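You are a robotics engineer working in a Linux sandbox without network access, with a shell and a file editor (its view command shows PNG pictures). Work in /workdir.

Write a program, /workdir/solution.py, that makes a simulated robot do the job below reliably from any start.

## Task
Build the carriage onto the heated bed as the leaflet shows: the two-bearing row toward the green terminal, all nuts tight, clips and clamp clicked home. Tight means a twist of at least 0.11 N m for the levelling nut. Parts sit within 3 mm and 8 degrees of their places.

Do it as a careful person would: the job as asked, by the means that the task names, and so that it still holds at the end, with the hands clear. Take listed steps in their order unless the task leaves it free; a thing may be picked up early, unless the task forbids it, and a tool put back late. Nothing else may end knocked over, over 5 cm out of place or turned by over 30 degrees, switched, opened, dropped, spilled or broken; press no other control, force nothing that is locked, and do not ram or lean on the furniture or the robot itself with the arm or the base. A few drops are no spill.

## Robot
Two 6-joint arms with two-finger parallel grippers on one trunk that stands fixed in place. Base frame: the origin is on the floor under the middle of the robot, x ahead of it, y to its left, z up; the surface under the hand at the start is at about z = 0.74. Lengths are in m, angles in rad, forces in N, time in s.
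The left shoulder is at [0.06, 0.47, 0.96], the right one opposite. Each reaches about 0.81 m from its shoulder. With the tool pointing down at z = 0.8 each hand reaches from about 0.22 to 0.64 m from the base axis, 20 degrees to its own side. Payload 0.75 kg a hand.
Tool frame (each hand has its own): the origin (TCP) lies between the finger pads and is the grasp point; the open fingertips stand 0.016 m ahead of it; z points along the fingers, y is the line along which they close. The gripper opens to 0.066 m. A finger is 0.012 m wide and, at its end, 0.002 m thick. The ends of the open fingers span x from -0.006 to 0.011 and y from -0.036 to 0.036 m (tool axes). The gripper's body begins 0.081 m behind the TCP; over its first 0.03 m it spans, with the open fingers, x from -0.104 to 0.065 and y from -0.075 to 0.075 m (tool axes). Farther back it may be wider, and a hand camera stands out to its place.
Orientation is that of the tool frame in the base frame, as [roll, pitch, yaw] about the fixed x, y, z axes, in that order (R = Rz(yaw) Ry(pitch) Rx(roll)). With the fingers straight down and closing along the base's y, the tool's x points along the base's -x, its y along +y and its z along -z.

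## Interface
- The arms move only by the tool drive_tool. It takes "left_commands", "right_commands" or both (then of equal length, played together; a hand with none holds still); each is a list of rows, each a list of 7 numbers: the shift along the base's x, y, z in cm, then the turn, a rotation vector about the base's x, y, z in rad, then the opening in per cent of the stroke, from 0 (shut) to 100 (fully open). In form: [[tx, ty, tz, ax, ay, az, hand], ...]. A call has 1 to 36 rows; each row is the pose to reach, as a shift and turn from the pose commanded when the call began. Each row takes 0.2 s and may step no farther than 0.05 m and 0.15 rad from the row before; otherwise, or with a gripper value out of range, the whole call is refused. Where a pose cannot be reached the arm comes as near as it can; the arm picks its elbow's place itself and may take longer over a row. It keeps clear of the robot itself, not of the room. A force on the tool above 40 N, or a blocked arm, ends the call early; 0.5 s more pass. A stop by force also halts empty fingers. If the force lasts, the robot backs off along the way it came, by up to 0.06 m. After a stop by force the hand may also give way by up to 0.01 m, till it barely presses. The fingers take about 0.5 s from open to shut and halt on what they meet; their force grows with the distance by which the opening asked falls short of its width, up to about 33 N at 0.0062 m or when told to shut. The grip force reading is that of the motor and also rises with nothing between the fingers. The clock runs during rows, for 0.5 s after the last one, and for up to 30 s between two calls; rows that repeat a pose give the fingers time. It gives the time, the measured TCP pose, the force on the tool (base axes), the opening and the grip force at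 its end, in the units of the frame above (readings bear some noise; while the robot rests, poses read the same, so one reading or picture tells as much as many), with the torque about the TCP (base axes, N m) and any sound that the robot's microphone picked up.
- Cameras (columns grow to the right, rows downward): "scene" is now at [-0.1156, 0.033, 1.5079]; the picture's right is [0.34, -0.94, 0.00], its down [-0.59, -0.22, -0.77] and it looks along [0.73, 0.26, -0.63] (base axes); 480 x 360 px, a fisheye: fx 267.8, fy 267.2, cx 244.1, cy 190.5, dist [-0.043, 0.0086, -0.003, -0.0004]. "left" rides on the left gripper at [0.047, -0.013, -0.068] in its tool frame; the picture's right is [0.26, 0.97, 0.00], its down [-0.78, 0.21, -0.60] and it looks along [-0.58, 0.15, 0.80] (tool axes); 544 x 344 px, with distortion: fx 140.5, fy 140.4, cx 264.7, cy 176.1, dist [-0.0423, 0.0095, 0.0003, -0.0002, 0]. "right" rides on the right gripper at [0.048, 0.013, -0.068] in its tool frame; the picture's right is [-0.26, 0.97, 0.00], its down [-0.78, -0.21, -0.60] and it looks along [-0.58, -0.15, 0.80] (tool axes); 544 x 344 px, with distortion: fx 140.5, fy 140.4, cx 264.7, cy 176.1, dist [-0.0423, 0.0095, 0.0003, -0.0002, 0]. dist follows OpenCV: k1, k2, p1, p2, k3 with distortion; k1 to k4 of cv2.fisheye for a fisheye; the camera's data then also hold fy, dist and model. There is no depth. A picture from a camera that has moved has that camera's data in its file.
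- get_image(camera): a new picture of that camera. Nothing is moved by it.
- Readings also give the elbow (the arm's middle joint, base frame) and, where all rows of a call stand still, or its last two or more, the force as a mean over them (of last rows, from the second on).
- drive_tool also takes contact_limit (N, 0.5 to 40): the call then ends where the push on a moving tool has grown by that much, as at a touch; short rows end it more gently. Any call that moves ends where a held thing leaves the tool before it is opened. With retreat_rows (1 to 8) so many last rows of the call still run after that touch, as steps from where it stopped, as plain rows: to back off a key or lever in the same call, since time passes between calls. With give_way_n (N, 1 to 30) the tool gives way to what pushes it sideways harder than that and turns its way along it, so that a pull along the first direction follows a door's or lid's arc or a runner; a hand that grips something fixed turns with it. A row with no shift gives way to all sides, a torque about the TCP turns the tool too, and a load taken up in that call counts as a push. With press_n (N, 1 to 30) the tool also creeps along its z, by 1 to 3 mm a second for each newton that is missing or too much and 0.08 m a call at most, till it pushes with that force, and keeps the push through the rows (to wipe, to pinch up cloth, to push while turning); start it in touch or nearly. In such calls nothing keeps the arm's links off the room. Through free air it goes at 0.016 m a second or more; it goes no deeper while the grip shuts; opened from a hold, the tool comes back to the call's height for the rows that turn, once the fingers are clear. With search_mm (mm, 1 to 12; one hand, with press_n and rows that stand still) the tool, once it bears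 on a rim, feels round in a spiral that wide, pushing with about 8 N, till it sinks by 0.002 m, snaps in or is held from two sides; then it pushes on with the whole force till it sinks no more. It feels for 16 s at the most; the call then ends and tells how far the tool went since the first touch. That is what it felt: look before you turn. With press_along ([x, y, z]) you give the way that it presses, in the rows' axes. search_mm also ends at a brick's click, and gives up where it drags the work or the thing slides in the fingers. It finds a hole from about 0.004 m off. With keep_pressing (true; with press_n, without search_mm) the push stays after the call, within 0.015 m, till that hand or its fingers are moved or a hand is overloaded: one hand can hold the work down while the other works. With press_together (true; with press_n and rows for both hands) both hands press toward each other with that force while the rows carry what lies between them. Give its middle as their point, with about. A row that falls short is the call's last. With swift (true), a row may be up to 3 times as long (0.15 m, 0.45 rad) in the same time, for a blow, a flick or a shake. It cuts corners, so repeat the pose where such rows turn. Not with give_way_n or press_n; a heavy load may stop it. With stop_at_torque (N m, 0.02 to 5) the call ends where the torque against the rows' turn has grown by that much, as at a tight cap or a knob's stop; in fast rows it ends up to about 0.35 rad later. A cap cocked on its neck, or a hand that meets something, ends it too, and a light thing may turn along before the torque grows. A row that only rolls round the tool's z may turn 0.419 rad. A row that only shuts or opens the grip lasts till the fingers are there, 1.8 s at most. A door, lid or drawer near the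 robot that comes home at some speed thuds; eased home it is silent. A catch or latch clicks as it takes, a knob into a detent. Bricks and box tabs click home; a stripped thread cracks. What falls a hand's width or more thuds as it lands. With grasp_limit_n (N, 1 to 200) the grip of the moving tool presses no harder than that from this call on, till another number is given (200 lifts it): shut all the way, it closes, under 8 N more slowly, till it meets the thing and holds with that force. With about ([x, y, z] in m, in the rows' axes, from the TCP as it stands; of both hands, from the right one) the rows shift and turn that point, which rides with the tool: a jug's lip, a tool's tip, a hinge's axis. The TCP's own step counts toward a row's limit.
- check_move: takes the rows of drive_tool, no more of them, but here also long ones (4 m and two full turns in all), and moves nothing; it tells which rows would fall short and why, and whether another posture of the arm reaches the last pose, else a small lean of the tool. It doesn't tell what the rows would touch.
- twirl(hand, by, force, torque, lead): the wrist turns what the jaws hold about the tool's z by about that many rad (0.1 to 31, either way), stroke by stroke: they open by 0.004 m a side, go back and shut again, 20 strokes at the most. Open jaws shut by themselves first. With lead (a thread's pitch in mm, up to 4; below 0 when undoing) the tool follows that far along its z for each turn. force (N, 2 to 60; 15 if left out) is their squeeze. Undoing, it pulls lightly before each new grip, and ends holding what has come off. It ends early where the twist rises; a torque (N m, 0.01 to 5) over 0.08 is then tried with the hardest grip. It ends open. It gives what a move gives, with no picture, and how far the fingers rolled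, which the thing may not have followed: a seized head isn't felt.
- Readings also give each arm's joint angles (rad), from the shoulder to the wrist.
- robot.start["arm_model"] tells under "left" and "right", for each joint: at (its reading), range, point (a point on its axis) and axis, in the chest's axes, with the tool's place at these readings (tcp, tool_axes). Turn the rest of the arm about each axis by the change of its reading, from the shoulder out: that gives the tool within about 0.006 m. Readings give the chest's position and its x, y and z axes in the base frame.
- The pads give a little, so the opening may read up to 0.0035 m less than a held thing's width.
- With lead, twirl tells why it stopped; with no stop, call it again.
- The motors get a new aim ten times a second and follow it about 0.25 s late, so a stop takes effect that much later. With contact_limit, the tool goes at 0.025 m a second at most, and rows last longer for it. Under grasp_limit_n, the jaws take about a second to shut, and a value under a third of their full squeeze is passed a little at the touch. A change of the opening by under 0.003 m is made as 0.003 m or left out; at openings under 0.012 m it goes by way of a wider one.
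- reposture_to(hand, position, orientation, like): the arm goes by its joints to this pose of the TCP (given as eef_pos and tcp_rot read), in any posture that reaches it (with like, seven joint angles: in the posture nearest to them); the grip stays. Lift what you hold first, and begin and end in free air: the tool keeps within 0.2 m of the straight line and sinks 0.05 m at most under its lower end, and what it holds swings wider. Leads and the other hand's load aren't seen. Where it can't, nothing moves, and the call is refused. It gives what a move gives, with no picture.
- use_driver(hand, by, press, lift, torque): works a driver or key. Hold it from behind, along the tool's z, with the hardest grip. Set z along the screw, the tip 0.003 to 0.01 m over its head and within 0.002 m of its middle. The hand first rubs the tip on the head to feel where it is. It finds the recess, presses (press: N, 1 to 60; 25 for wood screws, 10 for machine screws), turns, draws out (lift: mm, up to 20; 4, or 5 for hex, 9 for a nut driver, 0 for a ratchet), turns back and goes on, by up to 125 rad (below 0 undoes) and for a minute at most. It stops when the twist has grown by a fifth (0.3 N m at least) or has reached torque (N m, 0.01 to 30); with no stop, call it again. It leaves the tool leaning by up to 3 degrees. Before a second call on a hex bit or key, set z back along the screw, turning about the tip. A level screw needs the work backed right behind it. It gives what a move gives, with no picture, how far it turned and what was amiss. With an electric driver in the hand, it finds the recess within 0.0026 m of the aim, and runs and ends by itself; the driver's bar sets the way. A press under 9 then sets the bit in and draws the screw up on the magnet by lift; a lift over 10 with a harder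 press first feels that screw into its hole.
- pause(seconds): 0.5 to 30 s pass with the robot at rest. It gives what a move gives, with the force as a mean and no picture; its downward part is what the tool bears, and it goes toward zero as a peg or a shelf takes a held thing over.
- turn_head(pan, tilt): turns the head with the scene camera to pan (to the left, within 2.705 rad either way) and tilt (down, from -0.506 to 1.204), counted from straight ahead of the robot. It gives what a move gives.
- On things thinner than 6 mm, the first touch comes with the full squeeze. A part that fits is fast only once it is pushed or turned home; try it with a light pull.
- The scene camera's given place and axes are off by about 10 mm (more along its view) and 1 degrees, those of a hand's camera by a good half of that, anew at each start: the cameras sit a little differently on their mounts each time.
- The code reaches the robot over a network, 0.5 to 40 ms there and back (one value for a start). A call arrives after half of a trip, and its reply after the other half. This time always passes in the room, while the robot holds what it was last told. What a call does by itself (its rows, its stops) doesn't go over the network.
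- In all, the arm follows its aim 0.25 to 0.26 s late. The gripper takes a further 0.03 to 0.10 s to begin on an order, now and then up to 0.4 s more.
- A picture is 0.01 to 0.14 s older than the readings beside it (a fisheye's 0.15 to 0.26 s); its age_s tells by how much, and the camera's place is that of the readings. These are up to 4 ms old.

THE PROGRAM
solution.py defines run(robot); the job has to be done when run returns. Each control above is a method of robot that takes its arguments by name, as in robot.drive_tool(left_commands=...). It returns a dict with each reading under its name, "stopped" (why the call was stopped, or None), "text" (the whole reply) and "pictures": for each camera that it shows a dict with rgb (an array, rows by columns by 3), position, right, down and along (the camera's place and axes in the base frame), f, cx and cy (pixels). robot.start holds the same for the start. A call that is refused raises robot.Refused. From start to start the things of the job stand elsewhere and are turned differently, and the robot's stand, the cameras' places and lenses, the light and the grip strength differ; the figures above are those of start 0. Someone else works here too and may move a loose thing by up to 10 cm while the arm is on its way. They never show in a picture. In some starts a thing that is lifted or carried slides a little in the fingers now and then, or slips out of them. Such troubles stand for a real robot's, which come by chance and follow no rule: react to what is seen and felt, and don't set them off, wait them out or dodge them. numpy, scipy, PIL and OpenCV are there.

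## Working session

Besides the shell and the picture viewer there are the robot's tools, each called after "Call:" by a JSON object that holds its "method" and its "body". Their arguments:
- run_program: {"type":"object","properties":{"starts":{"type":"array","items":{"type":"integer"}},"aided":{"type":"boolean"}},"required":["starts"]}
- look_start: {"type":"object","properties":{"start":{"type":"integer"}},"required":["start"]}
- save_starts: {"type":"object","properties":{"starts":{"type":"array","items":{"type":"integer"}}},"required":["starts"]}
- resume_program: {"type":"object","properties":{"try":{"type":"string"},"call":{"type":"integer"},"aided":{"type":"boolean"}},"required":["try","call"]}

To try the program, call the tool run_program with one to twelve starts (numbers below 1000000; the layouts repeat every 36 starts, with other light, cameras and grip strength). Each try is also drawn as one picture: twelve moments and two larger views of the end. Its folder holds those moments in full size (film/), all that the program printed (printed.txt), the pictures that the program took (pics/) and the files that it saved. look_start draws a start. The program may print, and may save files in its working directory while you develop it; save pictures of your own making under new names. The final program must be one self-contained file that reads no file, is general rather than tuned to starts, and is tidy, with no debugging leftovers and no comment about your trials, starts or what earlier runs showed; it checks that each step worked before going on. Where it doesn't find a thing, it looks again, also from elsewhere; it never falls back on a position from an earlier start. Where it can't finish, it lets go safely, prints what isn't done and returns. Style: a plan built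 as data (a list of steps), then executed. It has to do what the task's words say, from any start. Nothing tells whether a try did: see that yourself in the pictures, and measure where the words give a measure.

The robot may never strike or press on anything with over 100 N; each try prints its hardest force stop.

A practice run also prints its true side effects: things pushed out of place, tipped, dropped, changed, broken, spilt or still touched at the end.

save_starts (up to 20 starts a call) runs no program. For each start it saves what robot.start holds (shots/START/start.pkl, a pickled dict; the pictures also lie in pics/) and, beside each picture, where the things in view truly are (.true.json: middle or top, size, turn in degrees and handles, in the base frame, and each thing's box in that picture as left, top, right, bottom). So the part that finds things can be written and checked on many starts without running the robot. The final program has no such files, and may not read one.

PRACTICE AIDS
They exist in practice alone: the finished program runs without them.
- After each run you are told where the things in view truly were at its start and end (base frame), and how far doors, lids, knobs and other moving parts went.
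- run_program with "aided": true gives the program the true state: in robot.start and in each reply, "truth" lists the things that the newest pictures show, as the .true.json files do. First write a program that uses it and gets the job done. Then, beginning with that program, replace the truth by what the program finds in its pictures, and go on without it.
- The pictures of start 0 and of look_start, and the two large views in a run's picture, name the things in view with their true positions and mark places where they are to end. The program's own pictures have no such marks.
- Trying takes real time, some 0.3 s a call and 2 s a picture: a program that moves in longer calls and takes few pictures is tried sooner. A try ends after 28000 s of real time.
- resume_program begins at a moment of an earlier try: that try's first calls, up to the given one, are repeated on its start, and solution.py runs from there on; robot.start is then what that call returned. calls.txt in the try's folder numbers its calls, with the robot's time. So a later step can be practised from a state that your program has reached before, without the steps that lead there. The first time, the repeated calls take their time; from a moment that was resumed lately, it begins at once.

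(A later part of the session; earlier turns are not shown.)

```bash
cd /workdir && sed -n 263,345p runs/054_start134/say.txt | sed 's/  */ /g; s/\[ /[/g' | cut -c1-200
```

```text
== 16 lay in bearing 1 call 572 t 910 real 1631
[574] take bearing right [453.9 -228.2 752. ] 0.07 leans 0.0 -0.2
 [577] hover 0.92 [1. -0.3 0. ] T[4 1 0]t90
 rack 0.56 [0.9 -0.2 0. ] T[4 0 0]t90
 [578] down r miss [-0.4 -0.7 -0.8] 0.2 F [2.2 0.6 3. ] w 0.0597
 [585] base plate 1.2 [23 17] 0.78 [0.1 1. 0. ] 0.49 T[5 0 5]
 [588] tap [0. 0.] h 1.1 xy [1. 1.4] F 1.5 G[-1 1 1] t90 y2
 [591] seated bearing 0.75 [-0.2 0.1 0. ] G[-1 1 1] t90 y3
== 17 lay in bearing 2 call 591 t 945 real 1682
[591] take bearing right [379.9 -197.9 752. ] 0.08 leans 0.0 -0.2
 [594] hover 0.9 [-0.1 -0.1 0. ] T[4 0 0]t90
 rack 0.73 [7.7 -3.3 0. ] T[-4 3 0]t90
 [595] down r miss [-0.5 0.2 0.4] 0.4 F [1.9 0.1 2.6] w 0.06
 [599] base plate 0 [10 15] 1.0 [0.2 -0.2 0. ] 0.02 T[5 0 5]
 [602] tap [0. 0.] h 8.1 xy [4.6 0.4] F 5.8 G[-5 1 8] t90 y17
 [603] tap [-1.8 -0.2] h 8.0 xy [1.6 -0.4] F 7.1 G[-8 0 9] t90 y-178
 [604] tap [-3.8 0.2] h 7.4 xy [-1.7 0.3] F 7.5 G[-12 0 9] t90 y-177
 [605] tap [-2. 2.9] h 7.5 xy [-0.1 4.5] F 5.9 G[-10 4 10] t90 y-176
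 [606] tap [-1.7 1.4] h 7.0 xy [0.6 2.1] F 6.7 G[-10 2 10] t90 y-176
 [607] tap [-3.6 1.7] h 6.1 xy [-2.4 2.2] F 6.5 G[-13 2 9] t90 y-175
 [608] tap [-3.1 1.7] h 5.7 xy [-3.3 2.3] F 4.6 G[-14 2 9] t90 y-175
 [609] tap [-4.7 3.1] h 3.8 xy [-6.5 4.4] F 3.4 G[-17 5 7] t90 y-175
 [611] base plate 0 [10 16] 1.0 [0.1 0. 0. ] -0.11 T[5 0 5]
 [614] tap [0. 0.] h 6.6 xy [-0.2 1.7] F 5.7 G[-11 2 10] t90 y-175
 [615] tap [0.4 -3. ] h 6.6 xy [0.3 -1.1] F 5.9 G[-10 -1 10] t90 y-175
 [616] tap [-3.2 -1.5] h 3.6 xy [-6.3 0.5] F 3.9 G[-16 1 7] t90 y-175
 [617] tap [-4.3 -1.1] h 3.4 xy [-6.5 0.4] F 3.7 G[-17 1 7] t90 y-175
 [618] tap [-4.6 -1.1] h 3.8 xy [-6. -0.2] F 5.8 G[-16 0 7] t90 y-175
 [619] tap [-4.3 -0.5] h 3.8 xy [-6.3 0.9] F 4.7 G[-16 1 7] t90 y-175
 [620] tap [-3.8 -0.8] h 3.7 xy [-5.8 -0.2] F 5.7 G[-16 0 7] t90 y-174
 [621] tap [-3.5 -0.7] h 3.8 xy [-6.2 2.4] F 4.0 G[-17 3 7] t90 y-174
 [623] base plate 0 [10 16] 1.0 [0.2 0.2 0. ] -0.02 T[4 0 5]
 [626] tap [0. 0.] h 6.4 xy [0.9 1.3] F 6.5 G[-9 2 10] t90 y-176
 [627] tap [-1.6 -2.7] h 5.6 xy [-1.5 -1.8] F 5.9 G[-12 -2 9] t90 y-176
 [628] tap [1.2 -3.4] h 5.5 xy [3.2 -2.6] F 5.8 G[-7 -2 9] t90 y-176
 [629] tap [0.1 -3.1] h 5.6 xy [-0.4 -3.7] F 4.9 G[-11 -3 10] t90 y-177
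 [630] tap [0.7 -2.6] h 5.6 xy [3. -2.5] F 4.6 G[-7 -2 9] t90 y-176
 [631] tap [0.1 -2.2] h 5.6 xy [1.3 -1.2] F 4.6 G[-9 -1 10] t90 y-176
 [632] tap [-4.8 1.6] h 2.6 xy [-5.9 2.6] F 4.6 G[-16 3 7] t90 y-176
 ! 634 None thud False
 [635] seated bearing 0.55 [-1. -0.2 0. ] G[61 -25 1] t90 y3
TROUBLE [635] lay in bearing 2: a bearing does not sit on its seat
board rack [0.93] 0.93 [416.1 -212.8 744.5] 
board plate [0.58] 0.58 [387.3 7.4 765. ] T[5 0 5]
stock seat nut 0 0.99 [0.9 -0.2 -4.5]
stock seat nut 1 0.99 [0.8 -0.3 -4.6]
stock seat nut 2 0.99 [0.5 0.1 -4.2]
stock seat nut 3 0.99 [0.8 -0.6 -4.6]
stock seat bearing 1 0.88 [-0.2 1.3 -1. ]
stock seat bearing 2 0.53 [0.9 -1. -3.5]
stock rack 0.02
stock rack 0.9
stock rack -0.94
stock clip 3 [(0.99, 399.2, 220.2, 'T[4 0 0]t90'), (0.99, 299.8, -190.0, 'T[4 0 0]t90'), (0.98, 427.7, 140.2, 'T[-25 80 0]t90'), (0.65, 423.0, 217.0, 'T[-20 3 0]t90')]
stock clamp 1 [(0.99, 260.9, 151.2, 'T[4 0 0]t90'), (0.99, 260.8, 151.2, 'T[4 0 0]t90'), (0.99, 260.8, 151.2, 'T[4 0 0]t90'), (0.99, 260.8, 151.2, 'T[4 0 0]t90')]
stock close clamp 0.99 [260.6 151.3 746. ] T[4 0 0]t90
stock bearing 1 [(0.76, 674.3, 45.9, 'T[-251 -66 29]t90'), (0.66, 699.0, 183.2, 'T[-276 -203 29]t90')]
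 joint route left [-0.659 0.9964 0.8144 0.0133 0.7264 -1.7223] [-0.5187 0.9763 0.858 -0.1059 0.7 1.6213]
stock close bearing 0.58 [675.7 48.5 747.5] T[-253 -68 29]t90
stock bearing 1 [(0.76, 674.3, 45.9, 'T[-251 -66 29]t90'), (0.66, 699.0, 183.2, 'T[-276 -203 29]t90')]
 joint route left [-0.6621 0.9976 0.8147 0.0141 0.718 -1.7221] [-0.5187 0.9763 0.858 -0.1059 0.7 1.6213]
stock close bearing 0.61 [675.9 54.3 747.5] T[-253 -74 29]t90
 joint route left [-0.5191 0.9752 0.864 -0.1095 0.6859 1.6184] [-0.4483 0.8775 1.0063 -0.0056 0.6494 -2.5549]
 joint route left [-0.4487 0.8774 1.0104 -0.0031 0.6428 -2.5523] [-0.3467 0.857 1.0652 -0.1027 0.6127 2.3205]
stock close bearing 0.79 [713. 187.3 747.5] T[-290 -207 29]t90
[745] take bearing right [416.1 -212.8 752. ] 0.08 leans 0.0 -0.2
 [748] hover 0.89 [-0.1 -0.4 0. ] T[5 0 0]t90
 rack 0.89 [0.3 -0.2 0. ] T[5 0 0]t90
 [749] down r miss [-1.9 -0.2 -2.4] 0.6 F [1.3 0.6 3.5] w 0.06
 [750] down r miss [-0.5 -0.4 -1. ] 0.2 F [2.3 0.2 2.5] w 0.06
 [754] base plate 0 [10 17] 1.0 [0.2 0.1 0. ] -0.17 T[5 -1 5]
 [757] tap [0. 0.] h 2.1 xy [0.6 0.4] F -0.1 G[-1 1 2] t90 y3
 [760] seated bearing 0.8 [0.2 0.7 0. ] G[0 1 1] t90 y2
== 18 lay in bearing 3 call 760 t 1260 real 2187
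[762] take bearing left [713. 187.3 747.5] 4.96 leans 0.85 0.85
 [765] hover 0.84 [0.1 -1.1 0. ] T[-290 -206 29]t90
 !! short 766 ['left hand out of reach, approached as far as the arm can: row 6 (row 6: joint 2 at its end (1 is at the shoulder); short by 0.006 m and 0.0 rad)'] [array([703.7, 177.5, 784.9])]
 [766] down l miss [-1.1 6.7 -24.1] 1.5 F [-3.4 0.4 5.3] w 0.03
TROUBLE [766] lay in bearing 3: the fingers did not get down beside a bearing
board rack [0.99] 0.99 [414.9 -213.3 744.5] 
board plate [0.64] 0.64 [387.6 7.4 765. ] T[4 0 5]
stock seat nut 0 0.99 [0.5 -0.5 -4.3]
stock seat nut 1 0.99 [0.7 -0.4 -4.8]
```

```bash
cd /workdir && cat src/e_bench.py
```

```text
# ---------------------------------------------------------------- how each part is held and where it belongs

LEANS = [0, 0.2, -0.2, 0.4, -0.4, 0.6, -0.6, 0.72, -0.72]
ALL_ROUND = [k * QUARTER + lean for k in range(4) for lean in LEANS]
ALONG_X, ALONG_Y, ALONG_Z = rot_z(QUARTER), np.eye(3), rot_of((QUARTER, 0, 0))
WIDE, NARROW = 0.015, 0.007                                  # the fingers' extra opening to take and to let go
Grasp = namedtuple("Grasp", "tool width opening wide narrow")


def pinches(closing, width, height, leans, depth=lambda lean: 0, aside=0):
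    """Tool poses in a part's frame, the fingertips that deep beyond a point at a height on its z axis."""
    tools = [Pose((0, aside, height), closing @ rot_y(-lean) @ DOWN) @ Pose([0, 0, depth(lean)] - TIP)
             for lean in leans]
    opening = width + min(WIDE, 0.009 + width / 2)
    shapes = fingers(width, opening), fingers(width, width + NARROW)
    return [Grasp(tool, width, opening, *shapes) for tool in tools]


def down_to(below):
    """The depth at which a fingertip's lowest corner lies that far below the point."""
    return lambda lean: (below - 0.006 * abs(np.sin(lean))) / np.cos(lean)


def turns(axis, count, flip=None):
    rounds = [Pose(R=rot_of(np.multiply(axis, 2 * np.pi * k / count))) for k in range(count)]
    return rounds + ([Pose(R=rot_of(np.multiply(flip, np.pi))) @ pose for pose in rounds] if flip else [])


class Fitting:
    """How a kind of part is mounted. Its seats lie on a base; one that is off catches on a rim above its seat."""

    def __init__(self, base, seats, height, rim, symmetries, grasps, regrasps=(), force=200, clicks=False):
        self.base, self.rim, self.symmetries, self.force, self.clicks = base, rim, symmetries, force, clicks
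        self.levels = [*np.arange(rim - 0.012, 0.004, -0.011), -0.001] if rim > 0.006 else []
        self.seats = [Pose(seat).raised(height) for seat in seats]
        self.grasps, self.mounting = [*grasps, *regrasps], range(len(grasps))


MIDDLE = [np.zeros(3)]
NUT_TRAVEL, NUT_PITCH = 0.0048, 0.0007
FITTINGS = {
    SPACER: Fitting(BED, SCREWS, 0.009, 0.037, turns(UP, 16, (1, 0, 0)),
                    pinches(ALONG_Y, 0.015, 0, LEANS + [0.85], down_to(0.0055)),
                    pinches(ALONG_X, 0.015, 0.002, [0.95], down_to(0.0055), aside=-0.003)),
    PLATE: Fitting(BED, MIDDLE, 0.022, 0.018, [Pose()],
                   [grasp for closing in (ALONG_Y, rot_z(np.pi))
                    for grasp in pinches(closing, 0.004, 0.003, np.arange(-0.6, 0.65, 0.1), down_to(0.002))]),
    NUT: Fitting(BED, SCREWS, 0.036, 0.0095, turns(UP, 16),
                 pinches(ALONG_Y, 0.039, 0.0035, LEANS + [0.85], down_to(0.006)),
                 pinches(ALONG_X, 0.039, 0.0035, [0.95], down_to(0.006), aside=-0.003)
                 + pinches(ALONG_Y, 0.039, -0.002, [np.pi - 0.85, np.pi + 0.85], lambda lean: 0.005)),
    BEARING: Fitting(PLATE, CRADLES, 0.0115, 0.006, turns((1, 0, 0), 32, (0, 0, 1)),
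                     pinches(ALONG_X, 0.045, 0, [0], lambda lean: -0.001),
                     pinches(ALONG_Y, 0.015, 0, [0, 0.3, 0.6, 0.85], down_to(0.004)), force=20),
    CLIP: Fitting(PLATE, CRADLES, 0.012, 0.009, turns(UP, 2), pinches(ALONG_Y, 0.029, 0.003, ALL_ROUND),
                  pinches(ALONG_X, 0.014, 0.007, ALL_ROUND) + pinches(ALONG_Z, 0.024, 0, ALL_ROUND, aside=0.0125)
                  + pinches(ALONG_Z.T, 0.024, 0, ALL_ROUND, aside=0.0125), clicks=True),
    CLAMP: Fitting(PLATE, MIDDLE, 0.009, 0.006, turns(UP, 2), pinches(ALONG_X, 0.030, 0.002, ALL_ROUND),
                   pinches(ALONG_Y, 0.012, 0.002, ALL_ROUND) + pinches(ALONG_Z, 0.018, 0, ALL_ROUND)
                   + pinches(ALONG_Z.T, 0.018, 0, ALL_ROUND), clicks=True)}


# ---------------------------------------------------------------- what stands on the table

def slab(x0, x1, y0, y1, z=0):
    return np.c_[rectangle(x0, x1, y0, y1), np.full(4, z)] / 1000


BED_SLAB, REST_SLAB, RACK_SLAB = slab(-90, 90, -90, 90, 1), slab(-50, 50, -50, 50, -3), slab(-56, 56, -20, 20)
PLATE_SLABS = [slab(-57, 57, -47.5, 47.5), slab(57, 83, -83, 83), slab(-83, -57, -83, 83)]
BED_RIM, TERMINAL_BLOCK = outline(BED_SLAB, 0.01)[:, 0], cloud(prism(TERMINAL, 0, 11), 6)
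BED_FIXTURES = [TERMINAL_BLOCK] + [slab(-2, 2, -2, 2, 37) + screw for screw in SCREWS]
CRADLE_BLOCKS = [slab(-26, 26, -4, 4, 9), slab(-10, 10, -14, 14, 9), slab(-10, 10, -10, 10, 13)]
PLATE_FIXTURES = [slab(-7, 7, -2, 2, 6)] + [cradle + block for cradle in CRADLES for block in CRADLE_BLOCKS]
RACK_SEATS = [flat(x, 0, QUARTER, 0.0075) for x in (-0.04, 0, 0.04)]
RACK_RIBS = [seat @ slab(-6, 6, y - 3, y + 3) for seat in RACK_SEATS for y in (-11, 11)]
PLATE.points, PLATE.radius, PLATE.rests = np.concatenate(PLATE_SLABS) - 0.003 * UP, 0.118, [Pose()]


class Part:
    """A part of the carriage; `seat` is the number of the seat that it is mounted on."""

    def __init__(self, kind, pose, seat=None):
        self.kind, self.pose, self.seat = kind, pose, seat
        self.moves, self.inspected = 0, False
        self.turned, self.twists, self.stiff, self.tight = 0.0, [0.0], False, False

    @property
    def body(self):
        return self.pose @ self.kind.points

    @property
    def sunk(self):
        """How far a nut has gone down its screw."""
        return min(NUT_TRAVEL, self.turned * NUT_PITCH / (2 * np.pi))


def heights_of(solids):
    """The map of the tops of convex solids, each given by points."""
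    heights = np.zeros(Map.X.shape, np.float32)
    for points in sorted(solids, key=lambda points: points[:, 2].max()):
        hull = cv2.convexHull(np.round(16 * cells(points)[:, ::-1]).astype(np.int32))
        cv2.fillConvexPoly(heights, hull, float(points[:, 2].max()), cv2.LINE_4, 4)
    return heights


def room_around(solids):
    """The map of the distances to the nearest solid."""
    return cv2.distanceTransform((heights_of(solids) == 0).astype(np.uint8), cv2.DIST_L2, 5) * Map.STEP


class Bench:
    """What is known of the things on the table."""

    def __init__(self, mat):
        self.mat, self.bed, self.rest, self.rack, self.plate, self.parts = mat, None, None, None, None, []
        self.clutter, self.handled, self.vacated = np.zeros(Map.X.shape, np.float32), False, []

    def base(self, kind):
        return self.bed if FITTINGS[kind].base is BED else self.plate.pose

    def top_board(self):
        return (PLATE, self.plate.pose) if self.mounted(PLATE) else (BED, self.bed)

    def covers(self):
        """What hides the edges of the top board; the bed's do not show where it juts out over the table's edge."""
        if self.mounted(PLATE):
            return [part.body for part in self.mounted() if part.kind in (NUT, BEARING, CLIP, CLAMP)]
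        rim = self.bed @ BED_RIM
        return [part.body for part in self.mounted()] + [self.bed @ TERMINAL_BLOCK, rim[~self.on_mat(rim, 0.015)]]

    def seat(self, kind, number):
        return self.base(kind) @ FITTINGS[kind].seats[number]

    def loose(self, kind=None):
        return [part for part in self.parts if part.seat is None and kind in (None, part.kind)]

    def mounted(self, kind=None):
        return [part for part in self.parts if part.seat is not None and kind in (None, part.kind)]

    def missing(self, kind):
        return kind.count - sum(part.kind is kind for part in self.parts)

    def empty_seats(self, kind):
        return sorted(set(range(len(FITTINGS[kind].seats))) - {part.seat for part in self.mounted(kind)})

    def shift_base(self, board, pose):
        """Note that the bed or the mounted plate, and so all that is built on it, is at this pose."""
        change = pose @ (self.bed if board is BED else self.plate.pose).inv()
        change.R = rot_z(change.yaw)
        self.bed = change @ self.bed
        for part in self.mounted():
            part.pose = change @ part.pose

    def reseat(self):
        """Note that all that is mounted sits on its seat."""
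        for part in sorted(self.mounted(), key=lambda part: part.kind is not PLATE):
            part.pose = self.seat(part.kind, part.seat).raised(-part.sunk)

    def on_mat(self, points, margin=0.0):
        return (np.abs((self.mat.inv() @ points)[..., :2] - MAT_SIZE / 2) < MAT_SIZE / 2 + margin).all(-1)

    def slabs(self, without=None):
        return [self.bed @ BED_SLAB, self.rest @ REST_SLAB, self.rack @ RACK_SLAB,
                *(self.plate.pose @ points for points in PLATE_SLABS if self.plate is not without)]

    def solids(self, without=None, beside=None):
        """All solids, apart from one part and from the small ones that are centred on a point."""
        small = [self.bed @ points for points in BED_FIXTURES] + [self.rack @ points for points in RACK_RIBS]
        small += [self.plate.pose @ points for points in PLATE_FIXTURES if self.plate is not without]
        small += [part.body for part in self.parts if part not in (without, self.plate)]
        return self.slabs(without) + [points for points in small
                                      if beside is None or norm((points.mean(0) - beside)[:2]) > 0.008]

    def unclaimed(self, margin=0.005):
        """The map of the places where no known part lies."""
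        return np.all([norm(Map.XY - part.pose.p[:2]) > part.kind.radius + margin
                       for part in self.parts if part.kind in KINDS] + [Map.X > 0], 0)

    def overlaps(self, points):
        """Whether a body would lie partly within a known part."""
        tops = heights_of([part.body for part in self.parts if part.kind in KINDS])
        return (at(tops, points) > points[:, 2]).mean() > 0.08

    def note_clutter(self, mosaic, seen):
        """Mark what lies beside the mat and belongs to other work."""
        pale = (mosaic.min(2) > 130) & (np.ptp(mosaic, axis=2) < 60)
        odd = seen & ~pale & ~is_wood(mosaic) & ~self.on_mat(GRID, 0.035) & self.unclaimed(0.008)
        odd = cv2.erode((odd & ((self.mat.inv() @ GRID)[..., 0] > 0)).astype(np.float32), np.ones((3, 3)))
        self.clutter = (TABLE + 0.03) * cv2.dilate(odd, np.ones((7, 7)))


class Relief:
    """Judges how tight the room is for a gripper."""

    def __init__(self, bench, solids):
        heights = heights_of(solids)
        grown = [cv2.dilate(heights, cv2.getStructuringElement(cv2.MORPH_ELLIPSE, (n, n))) for n in (3, 9)]
        self.layers, self.to_mat = np.dstack([heights, *grown, bench.clutter]), bench.mat.inv()

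    def crowding(self, tool, shape):
        body = (tool @ BODY) - 0.005 * UP
        points = np.r_[tool @ shape, body]
        touching, tight, near, clutter = (at(self.layers, points) - points[:, 2:]).max(0)
        if touching > 0.002 or points[:, 2].min() < TABLE + 0.001:
            return np.inf
        x, y, z = (self.to_mat @ body).T
        beyond = np.maximum(x - MAT_SIZE[0], np.abs(y - MAT_SIZE[1] / 2) - MAT_SIZE[1] / 2 - 0.04)
        return (np.clip(tight / 0.004, 0, 1.2) + 0.3 * np.clip(near / 0.005, 0, 1)
                + 2 * (clutter > 0) + 8 * max(0, (2.5 * beyond - z).max()))


# ---------------------------------------------------------------- planning the moves of parts

Move = namedtuple("Move", "cost arm grasp pick place")
SIGHT = np.array([-0.47, 0, 0.88])                           # from a hand's camera to what the hand holds
DETOUR = 0.9                                                 # the cost of putting a part down on the way


def options(arms, relief, kind, pose, grasps=None, mounting=False):
    """For each arm and grasp that can serve a part at this pose, the least cost and the tool's pose."""
    fitting, found = FITTINGS[kind], {}
    steepest = 0.87 if fitting.clicks else 0.97
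    turned = [pose @ symmetry for symmetry in fitting.symmetries]
    for number, frame in product(range(len(fitting.grasps)) if grasps is None else grasps, turned):
        grasp = fitting.grasps[number]
        tool = frame @ grasp.tool
        if -tool.R[2, 2] < np.cos(steepest) or abs(tool.R[2, 1]) > 0.12:
            continue
        slant = (2 if kind is PLATE else 0.5) * (1 - tool.R[2, 2] ** 2)
        if mounting:
            slant += 0.6 * (1 - (tool.R[2] @ SIGHT) ** 2) + 2.5 * (kind is BEARING and -tool.R[2, 2] < 0.9)
        costs = {arm: arm.strain(tool) + slant for arm in arms}
        costs = {arm: cost for arm, cost in costs.items() if cost < found.get((arm, number), [np.inf])[0]}
        crowding = relief.crowding(tool, grasp.narrow if mounting else grasp.wide) if costs else np.inf
        for arm, cost in costs.items():
            if cost + crowding < found.get((arm, number), [np.inf])[0]:
                found[arm, number] = (cost + crowding, tool)
    return found


def ways_to_take(arms, bench, part):
    return options(arms, Relief(bench, bench.solids(None, part.pose.p)), part.kind, part.pose)


def ways_to_mount(arms, bench, kind, pose):
    return options(arms, Relief(bench, bench.solids(None, pose.p)), kind, pose, FITTINGS[kind].mounting, True)


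def least(ways, others):
    """The ways and those of the others that cost less."""
    return {**ways, **{key: way for key, way in others.items() if way[0] < ways.get(key, [np.inf])[0]}}


def cheapest(kind, picks, places):
    moves = [Move(picks[key][0] + places[key][0], key[0], FITTINGS[kind].grasps[key[1]], picks[key][1], places[key][1])
             for key in picks if key in places]
    return min(moves, key=lambda move: move.cost, default=Move(np.inf, None, None, None, None))


def free_spots(bench, part, keep_free):
    """Costs and places on the mat with room around them, spread out: a few for each arm and a few for both."""
    points = GRID[::5, ::5].reshape(-1, 3)
    room = at(room_around(bench.solids(part) + keep_free), points) - part.kind.radius
    reaches, spots = [norm((points - shoulder)[:, :2]) for shoulder in SHOULDER.values()], []
    free = bench.on_mat(points, -0.02) & (room > 0.012)
    for reach in [*reaches, np.max(reaches, 0)] * 4:
        costs = np.abs(points[:, 1]) + 4 * np.maximum(0, np.abs(reach - 0.45) - 0.08) + 15 * np.maximum(0, 0.04 - room)
        for i in np.flatnonzero(free)[np.argsort(costs[free])[:1]]:
            spots.append((0.5 * costs[i], points[i]))
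            free &= norm(points - points[i]) > 0.05
    return spots


def plan_set_down(arms, bench, part, picks, places=None, keep_free=()):
    """The best move to a free spot; given places, the first of the best chain of moves that ends at one of them."""
    kind, relief, stops = part.kind, Relief(bench, bench.solids(part)), []
    spots = [(0, bench.rest.p)] if kind is PLATE else free_spots(bench, part, list(keep_free))
    tumble = places and (FITTINGS[kind].clicks or kind is NUT and part.pose.R[2, 2] < 0)
    for (cost, spot), rest in product(spots, kind.rests[:2] if tumble else kind.rests[:1]):
        for turn in turns(UP, 1 if len(sliding(kind, rest)) == 2 else 4 if kind is PLATE else 12):
            pose = Pose(spot, turn.R @ (bench.rest.R if kind is PLATE else np.eye(3))) @ rest
            stops.append((DETOUR + cost, options(arms, relief, kind, pose)))
    chains = {}
    for _ in range(4):
        onward = least(places or {}, chains)
        for toll, there in stops:
            toll += cheapest(kind, there, onward).cost if places else 0
            chains = least(chains, {key: (cost + toll, tool) for key, (cost, tool) in there.items()})
    return cheapest(kind, picks, chains)


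def plan_mounting(arms, bench, kind):
    """The next part of a kind, its move, and the seat that this leads to (None if it is only set down anew)."""
    parts, seats = bench.loose(kind), bench.empty_seats(kind)
    if not parts:
        raise Trouble(f"no {kind.name} is in sight")
    picks = [ways_to_take(arms, bench, part) for part in parts]
    places = [ways_to_mount(arms, bench, kind, bench.seat(kind, seat)) for seat in seats]
    moves = [[cheapest(kind, a, b) for b in places] for a in picks]
    costs = np.array([[min(move.cost, 4) if a else 9 for move in row] for row, a in zip(moves, picks)])
    i, k = min(zip(*linear_sum_assignment(costs)), key=lambda pair: costs[pair])
    move, seat = moves[i][k], seats[k]
    if move.cost > DETOUR + 0.6 and picks[i] and places[k]:
        detour = plan_set_down(arms, bench, parts[i], picks[i], places[k])
        move, seat = (detour, None) if detour.cost + 0.3 * parts[i].moves < move.cost else (move, seat)
    if move.arm is None:
        raise Trouble(f"no way was found to move a {kind.name}")
    return parts[i], move, seat


# ---------------------------------------------------------------- planning where the bed is worked on

UPRIGHT_REACH = 0.59                                         # from a shoulder, with the fingers straight down
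NEAREST_NUT = 0.266                                          # the least x at which a hand can turn round
SCREW_GRASPS = (pinches(ALONG_Y, 0.004, 0.031, [0.4, 0.6, 0.8], down_to(0.006))
                + pinches(rot_z(np.pi), 0.004, 0.031, [-0.25, -0.45, -0.65], down_to(0.006)))
NUT_GRASPS = pinches(ALONG_Y, 0.039, 0.037, [0.2, 0.4, 0.6, 0.8], down_to(0.004))
Haul = namedtuple("Haul", "path grasps tools")


def screw_reach(bed):
    return np.min([norm((bed @ SCREWS - shoulder)[:, :2]) for shoulder in SHOULDER.values()], 0)


def reserved(path):
    """What the bed sweeps on its path, and some room for the hands around its end."""
    return [pose @ BED_SLAB for pose in path] + [path[-1] @ slab(-98, 98, -98, 98)]


def in_the_way(bench, path):
    room = room_around(reserved(path))
    return [part for part in bench.loose() if part.kind not in (PLATE, BEARING)
            and at(room, part.body).min() < 0.01]


def screw_grips(arm, relief, points, grasps):
    """The costs, the grasps and the tool's poses for leading a screw's top along points."""
    grips = []
    for grasp, aside in product(grasps, (0.3, -0.3, 0.7, -0.7)):
        tools = [flat(*point[:2], arm.outward(points.mean(0)) + aside, point[2]) @ grasp.tool for point in points]
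        grips.append((max(arm.strain(tool) + relief.crowding(tool, grasp.wide) for tool in tools[::4]), grasp, tools))
    return [grip for grip in grips if grip[0] < np.inf]


def gap_between(a, b):
    return cKDTree(a @ BODY).query(b @ BODY)[0].min()


def plan_haul(arms, bench):
    """A path for the bed to where every nut can be turned from above, with a screw for each hand to lead it by."""
    bed, tall = bench.bed, np.concatenate(BED_FIXTURES)
    low_room = room_around([bench.rest @ REST_SLAB, bench.rack @ RACK_SLAB])
    hand_room = room_around([bench.rack @ slab(-40, 40, -20, 20)])
    high_room = room_around([bench.plate.pose @ points for points in PLATE_SLABS if bench.plate.seat is None])
    loose = np.array([part.pose.p for part in bench.loose() if part.kind not in (PLATE, BEARING)]).reshape(-1, 3)
    square, shares, hauls = bed.yaw - wrap(bed.yaw, QUARTER), np.linspace(0, 1, 13), []
    for x, y, turn in product(np.arange(0.33, 0.47, 0.01), np.arange(-0.14, 0.15, 0.01), np.arange(-0.6, 0.65, 0.1)):
        goal = flat(x, y, square + turn, bed.p[2])
        reach, overhang = screw_reach(goal).max(), -0.02 - (bench.mat.inv() @ (goal @ BED_SLAB))[:, 0].min()
        if reach > UPRIGHT_REACH or overhang > 0.045 or (goal @ SCREWS)[:, 0].min() < NEAREST_NUT:
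            continue
        for bend in (1, 0.6, 1.7, 0.35, 3):
            path = [flat(*(bed.p + (goal.p - bed.p) * [s ** max(1, bend), s ** max(1, 1 / bend), 0])[:2],
                         bed.yaw + s * wrap(goal.yaw - bed.yaw), bed.p[2]) for s in shares]
            gaps = np.array([min(at(low_room, pose @ BED_RIM).min(), at(high_room, pose @ tall).min())
                             for pose in path])
            if (gaps >= np.minimum(0.008, gaps[0] - 0.002 + 0.01 * shares)).all():
                crowd = (np.min([np.abs(pose.inv() @ loose)[:, :2].max(1) for pose in path], 0) < 0.115).sum()
                hauls.append((2 * norm(goal.p - bed.p) + 0.5 * abs(wrap(goal.yaw - bed.yaw)) + 0.15 * crowd + 4 * abs(y)
                              + 25 * max(0, reach - 0.565) + 20 * max(0, overhang) + 30 * max(0, 0.02 - gaps[4:].min())
                              + 80 * max(0, 0.03 - at(hand_room, goal @ BED_RIM).min()), path))
                break
    relief = Relief(bench, [points for points in bench.solids() if (np.abs(bed.inv() @ points)[:, :2] > 0.093).any()])
    plate_picks = ways_to_take(arms, bench, bench.plate)
    for _, path in sorted(hauls, key=lambda haul: haul[0])[:60]:
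        plate_places = options(arms, Relief(bench, []), PLATE, path[-1] @ FITTINGS[PLATE].seats[0])
        if bench.plate.seat is None and cheapest(PLATE, plate_picks, plate_places).cost > 2:
            continue
        tracks = [np.array([pose @ screw for pose in path]) for screw in SCREWS]
        grips = [[screw_grips(arm, relief, track, SCREW_GRASPS if seat in bench.empty_seats(NUT) else NUT_GRASPS)
                  for seat, track in enumerate(tracks)] for arm in arms]
        pairs = [pair for i, k in product(range(4), repeat=2) for pair in product(grips[0][i], grips[1][k])
                 if (i - k) % 2 and ((tracks[i] - tracks[k])[:, 1] * arms[0].sign).min() > 0.06]
        for pair in sorted(pairs, key=lambda pair: pair[0][0] + pair[1][0]):
            _, grasps, tools = zip(*pair)
            if min(map(gap_between, tools[0][::4], tools[1][::4])) > 0.04:
                return Haul(path, grasps, tools)
    raise Trouble("no way was found to draw the bed nearer")
```

```bash
cd /workdir && grep -n "TROUBLE\|^==" runs/054_start152/say.txt | head -40; awk '/== 7 put on the plate/{f=1} f' runs/054_start152/say.txt | head -60 | sed 's/  */ /g; s/\[ /[/g' | cut -c1-220
```

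```text
1:== 0 look over the table call 0 t 0 real 0
15:== 1 draw the bed within reach call 83 t 133 real 194
19:TROUBLE [88] draw the bed within reach: a spacer is no longer where it was
60:== 2 clear the bed of stray parts call 246 t 425 real 624
61:== 3 put on spacer 1 call 246 t 425 real 624
72:== 4 put on spacer 2 call 269 t 458 real 687
86:== 5 put on spacer 3 call 295 t 494 real 761
98:== 6 put on spacer 4 call 314 t 521 real 804
112:== 7 put on the plate call 337 t 558 real 857
119:TROUBLE [349] put on the plate: stopped in row 14 (left hand): the held thing left the tool; the commanded pose is now the measured one
144:TROUBLE [469] clear the bed of stray parts: a spacer is no longer where it was
273:TROUBLE [747] put on spacer 3: a spacer did not go onto its seat
352:TROUBLE [933] put on the plate: a plate did not go onto its seat
376:TROUBLE [1058] put on spacer 3: no way was found to move a spacer
397:TROUBLE [1174] put on spacer 3: no way was found to move a spacer
417:TROUBLE [1286] put on spacer 3: no way was found to move a spacer
438:TROUBLE [1402] put on spacer 3: no way was found to move a spacer
459:TROUBLE [1518] put on spacer 3: no way was found to move a spacer
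== 7 put on the plate call 337 t 558 real 857
 [341] base bed 0 [17 13] 0.94 [0. 0.5 0. ] 0.08 T[-3 -5 17]
[341] take plate left [502.3 183.6 757.2] 0.44 leans -0.1 -0.1
 [344] hover 1.0 [-0. -0.2 0. ] T[0 -5 5]
 [345] down l miss [-0.4 0.5 -1. ] 0.4 F [1.8 -2. 2.7] w 0.0145
 [346] touch l miss [-0.8 0.9 -0. ] 0.4 F [-1.9 0.1 8.1] w 0.0145
 ! 349 stopped in row 14 (left hand): the held thing left the tool; the commanded pose is now the measured one None True
TROUBLE [349] put on the plate: stopped in row 14 (left hand): the held thing left the tool; the commanded pose is now the measured one
board rack [0.73] 0.73 [309.3 -208.4 744.5] 
board plate [0.0, 0.2, 0.76] 0.76 [387.5 2.1 765. ] T[-2 -5 5]
board bed [0.8] 0.8 [377.7 -18.7 743. ] T[-3 -4 17]
stock seat spacer 0 0.71 [0.3 0.2 1.3]
stock seat spacer 1 0.79 [-0.9 -0.2 0.6]
stock seat spacer 2 0.57 [-0.8 -1. 1.4]
stock seat spacer 3 0.79 [0. 0.2 0.6]
stock rack 0.94
stock rack 0.9
stock rack 0.93
stock nut 4 [(1.0, 375.2, -290.7, 'T[-5 -4 -1]'), (1.0, 573.2, -264.6, 'T[-4 -6 -1]'), (0.99, 589.4, -176.3, 'T[-3 -7 -1]'), (0.99, 432.8, -221.9, 'T[-4 -5 -1]')]
stock close nut 0.99 [375.3 -290.8 748.5] T[-5 -4 -1]
stock spacer 2 [(0.72, 301.0, 43.9, 'T[-2 -3 0]'), (0.63, 593.8, -184.4, 'T[-295 225 4]'), (0.62, 597.4, -171.5, 'T[-298 212 4]')]
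stock clip 3 [(0.99, 507.2, -228.2, 'T[-4 -6 0]t90'), (0.98, 399.4, 198.7, 'T[0 -5 0]t90'), (0.98, 342.2, 159.3, 'T[0 -4 0]t90'), (0.67, 491.1, -240.8, 'T[12 7 0]t90')]
stock clamp 1 [(0.99, 313.5, 233.0, 'T[0 -4 0]t90')]
stock spacer 2 [(0.72, 312.3, -373.2, ''), (0.72, 301.0, 43.9, ''), (0.62, 597.4, -171.5, '')]
stock close spacer 0.87 [300.4 44.3 753. ] T[-1 -3 0]
stock close spacer 0.76 [310.7 -371.8 749. ] 
stock close spacer 0.61 [451.9 -83.9 751.5] T[-1 -3 1]
stock close spacer 0.0 [569.6 434.6 749. ] T[-131 -382 4]
stock close spacer 0.34 [562.3 413.2 747.5] T[-123 -360 5]
stock close spacer 0.47 [585.6 409. 747.5] T[-147 -356 5]
[466] take spacer left [300.4 44.3 753. ] 1.27 leans 0.0 0.0
 [469] hover 0.69 [0.6 0.2 0. ] T[-2 -3 0]
TROUBLE [469] clear the bed of stray parts: a spacer is no longer where it was
board rack [0.75] 0.75 [309.3 -208.3 744.5] 
board plate [0.71] 0.71 [387.6 2.2 765. ] T[-3 -5 5]
board bed [0.77] 0.77 [377.7 -18.5 743. ] T[-3 -5 17]
stock seat spacer 0 0.72 [0.3 0.3 1.8]
stock seat spacer 1 0.81 [-0.4 -0.1 0.8]
stock seat spacer 3 0.81 [-0.1 -0.6 2.4]
stock rack 0.93
stock rack 0.89
stock rack 0.92
stock nut 4 [(1.0, 375.2, -290.7, 'T[-5 -4 -1]'), (1.0, 573.2, -264.7, 'T[-4 -6 -1]'), (0.99, 589.4, -176.2, 'T[-3 -7 -1]'), (0.99, 432.9, -222.0, 'T[-4 -5 -1]')]
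stock close nut 0.99 [375.5 -290.7 748.5] T[-6 -4 -1]
stock spacer 2 [(0.72, 301.0, 44.0, 'T[-2 -3 0]'), (0.71, 598.0, -171.7, 'T[-299 213 4]'), (0.64, 593.9, -184.3, 'T[-295 225 4]')]
stock clip 3 [(0.98, 507.2, -228.3, 'T[-4 -6 0]t90'), (0.98, 342.3, 159.3, 'T[0 -4 0]t90'), (0.98, 399.5, 198.6, 'T[0 -5 0]t90'), (0.66, 490.5, -240.3, 'T[13 6 0]t90')]
stock clamp 1 [(0.99, 313.4, 233.0, 'T[0 -4 0]t90')]
stock spacer 2 [(0.72, 301.0, 44.0, ''), (0.71, 598.0, -171.7, ''), (0.71, 312.2, -373.7, '')]
stock close spacer 0.87 [300.3 44.1 753. ] T[-1 -3 0]
stock close spacer 0.78 [310.6 -372.1 749. ] 
stock close spacer 0.63 [453.3 -83.1 753. ] T[-2 -4 0]
stock close spacer 0.45 [584.7 411.1 747.5] T[-146 -358 5]
stock close spacer 0.0 [571.8 437.2 749. ] T[-133 -384 4]
stock close spacer 0.46 [574.1 410.7 747.5] T[-135 -358 5]
stock close spacer 0.0 [559.9 418.5 747.5] T[-121 -366 5]
[587] take spacer left [300.3 44.1 753. ] 1.42 leans -0.4 -0.4
 [590] hover 0.87 [1.2 -0.4 0. ] T[-3 -3 0]
 [591] down l miss [-1.4 -0.3 -0.5] 0.4 F [-4.8 10.5 2.9] w 0.0299
 [596] set down l miss [-0.5 0.2 -0. ] 0.1 F [-4.2 5.2 3. ] w 0.0133
[598] take spacer left [280.5 129.8 749. ] 0.46 leans -0.4 -0.4
```

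```bash
cd /workdir && ls runs/054_start134/pics | sed -n 1,400p | awk -F_ '$1>=588 && $1<=640' | tr '\n' ' '; cat dev/h.py | head -60
```

```text
"""load sources + harness for offline work"""
import sys,os;sys.path.insert(0,'/workdir/dev')
import m
G=m.__dict__;G['OPT']={};G['CK']=None;exec(open('/workdir/dev/harness.py').read(),G)
G['say']=print
globals().update({k:v for k,v in G.items() if not k.startswith('__')})
sys.path.insert(0,'/workdir');import tl,json
def load(f,robot=None):
    o=thaw(open(f,'rb').read(),robot)
    return o
def survey(run):
    S=load(f'/workdir/runs/{run}/survey.pkl')
    for s in S:
        for sh in S[s]: sh.rgb=sh.rgb.astype(np.float32)
    return S
class Dummy(Rec):
    def __init__(s,truth=()): s.truth=list(truth);s.n=0
def looks(run,job,lo=0,hi=1e9):
    out={}
    with open(f'/workdir/runs/{run}/looks.pkl','rb') as f:
        while 1:
            try: n,side,q,w,pic,truth=pickle.load(f)
            except EOFError: break
            if not lo<=n<=hi: continue
            arm=[a for a in job.arms if a.side==side][0]
            sh=Shot(pic,arm.rig.camera(q),q);sh.tool=arm.rig.tool(q);sh.side=side;sh.truth=truth;sh.width=w
            for sg in(-1,1): sh.hide(sh.tool@finger(w,sg))
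            sh.balance(job.bench.mat);out[n]=sh
    return out
def job_of(run,k): return load(f'/workdir/runs/{run}/ck{k}.pkl',Dummy())[2]
_job_of=job_of
def job_of(run,k):
    j=_job_of(run,k)
    for a in j.arms: a.__dict__.setdefault('failed',[]);a.__dict__.setdefault('trying',[])
    if j.bench: j.bench.__dict__.setdefault('clutter',np.zeros(Map.X.shape,np.float32));j.bench.__dict__.setdefault('handled',k>1);j.bench.__dict__.setdefault('vacated',[])
    return j
```

```bash
cd /workdir && ls -d runs/0{4,5}*_start* | awk -F/ '{split($2,a,"_"); c[a[1]]++} END{for(k in c) print k, c[k]}' | sort | tr '\n' ';'; echo; grep -H "TROUBLE" runs/0{4,5}*_start*/say.txt | sed 's/runs\///; s/\/say.txt:TROUBLE//; s/; the commanded.*//' | grep -i "left the tool\|no longer in the fingers\|not in the fingers" | cut -c1-140
```

```text
040 1;041 1;042 1;043 1;044 8;045 12;046 12;047 2;048 2;049 12;050 12;051 1;052 1;053 12;054 12;
044_start8 [633] lay in bearing 1: stopped in row 3 (right hand): the held thing left the tool
045_start30 [371] put on the plate: stopped in row 11 (left hand): the held thing left the tool
045_start30 [828] lay in bearing 1: stopped in row 4 (right hand): the held thing left the tool
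046_start22 [614] lay in bearing 3: stopped in row 4 (right hand): the held thing left the tool
046_start25 [438] put on the plate: stopped in row 5 (left hand): the held thing left the tool
046_start28 [442] put on nut 2: stopped in row 10 (right hand): the held thing left the tool
046_start7 [454] look over the table: stopped in row 1 (right hand): the held thing left the tool
046_start7 [642] draw the bed within reach: stopped in row 19 (right hand): the held thing left the tool
049_start33 [735] lay in bearing 3: stopped in row 4 (right hand): the held thing left the tool
049_start34 [631] lay in bearing 3: stopped in row 5 (right hand): the held thing left the tool
049_start35 [313] put on the plate: stopped in row 5 (left hand): the held thing left the tool
049_start47 [699] lay in bearing 2: stopped in row 3 (right hand): the held thing left the tool
049_start60 [650] lay in bearing 2: stopped in row 4 (right hand): the held thing left the tool
050_start73 [890] lay in bearing 2: stopped in row 6 (left hand): the held thing left the tool
050_start85 [646] lay in bearing 3: stopped in row 5 (right hand): the held thing left the tool
053_start125 [740] lay in bearing 2: stopped in row 5 (right hand): the held thing left the tool
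053_start125 [820] lay in bearing 2: stopped in row 5 (right hand): the held thing left the tool
053_start125 [916] lay in bearing 2: stopped in row 4 (right hand): the held thing left the tool
053_start126 [596] lay in bearing 1: stopped in row 4 (right hand): the held thing left the tool
053_start136 [282] put on the plate: stopped in row 5 (left hand): the held thing left the tool
053_start136 [692] lay in bearing 1: stopped in row 8 (right hand): the held thing left the tool
054_start145 [642] lay in bearing 2: stopped in row 3 (left hand): the held thing left the tool
054_start145 [725] lay in bearing 3: stopped in row 6 (right hand): the held thing left the tool
054_start145 [830] lay in bearing 3: stopped in row 3 (left hand): the held thing left the tool
054_start146 [581] lay in bearing 1: stopped in row 4 (right hand): the held thing left the tool
054_start147 [665] lay in bearing 3: stopped in row 4 (right hand): the held thing left the tool
054_start151 [618] lay in bearing 3: stopped in row 4 (right hand): the held thing left the tool
054_start152 [349] put on the plate: stopped in row 14 (left hand): the held thing left the tool
```

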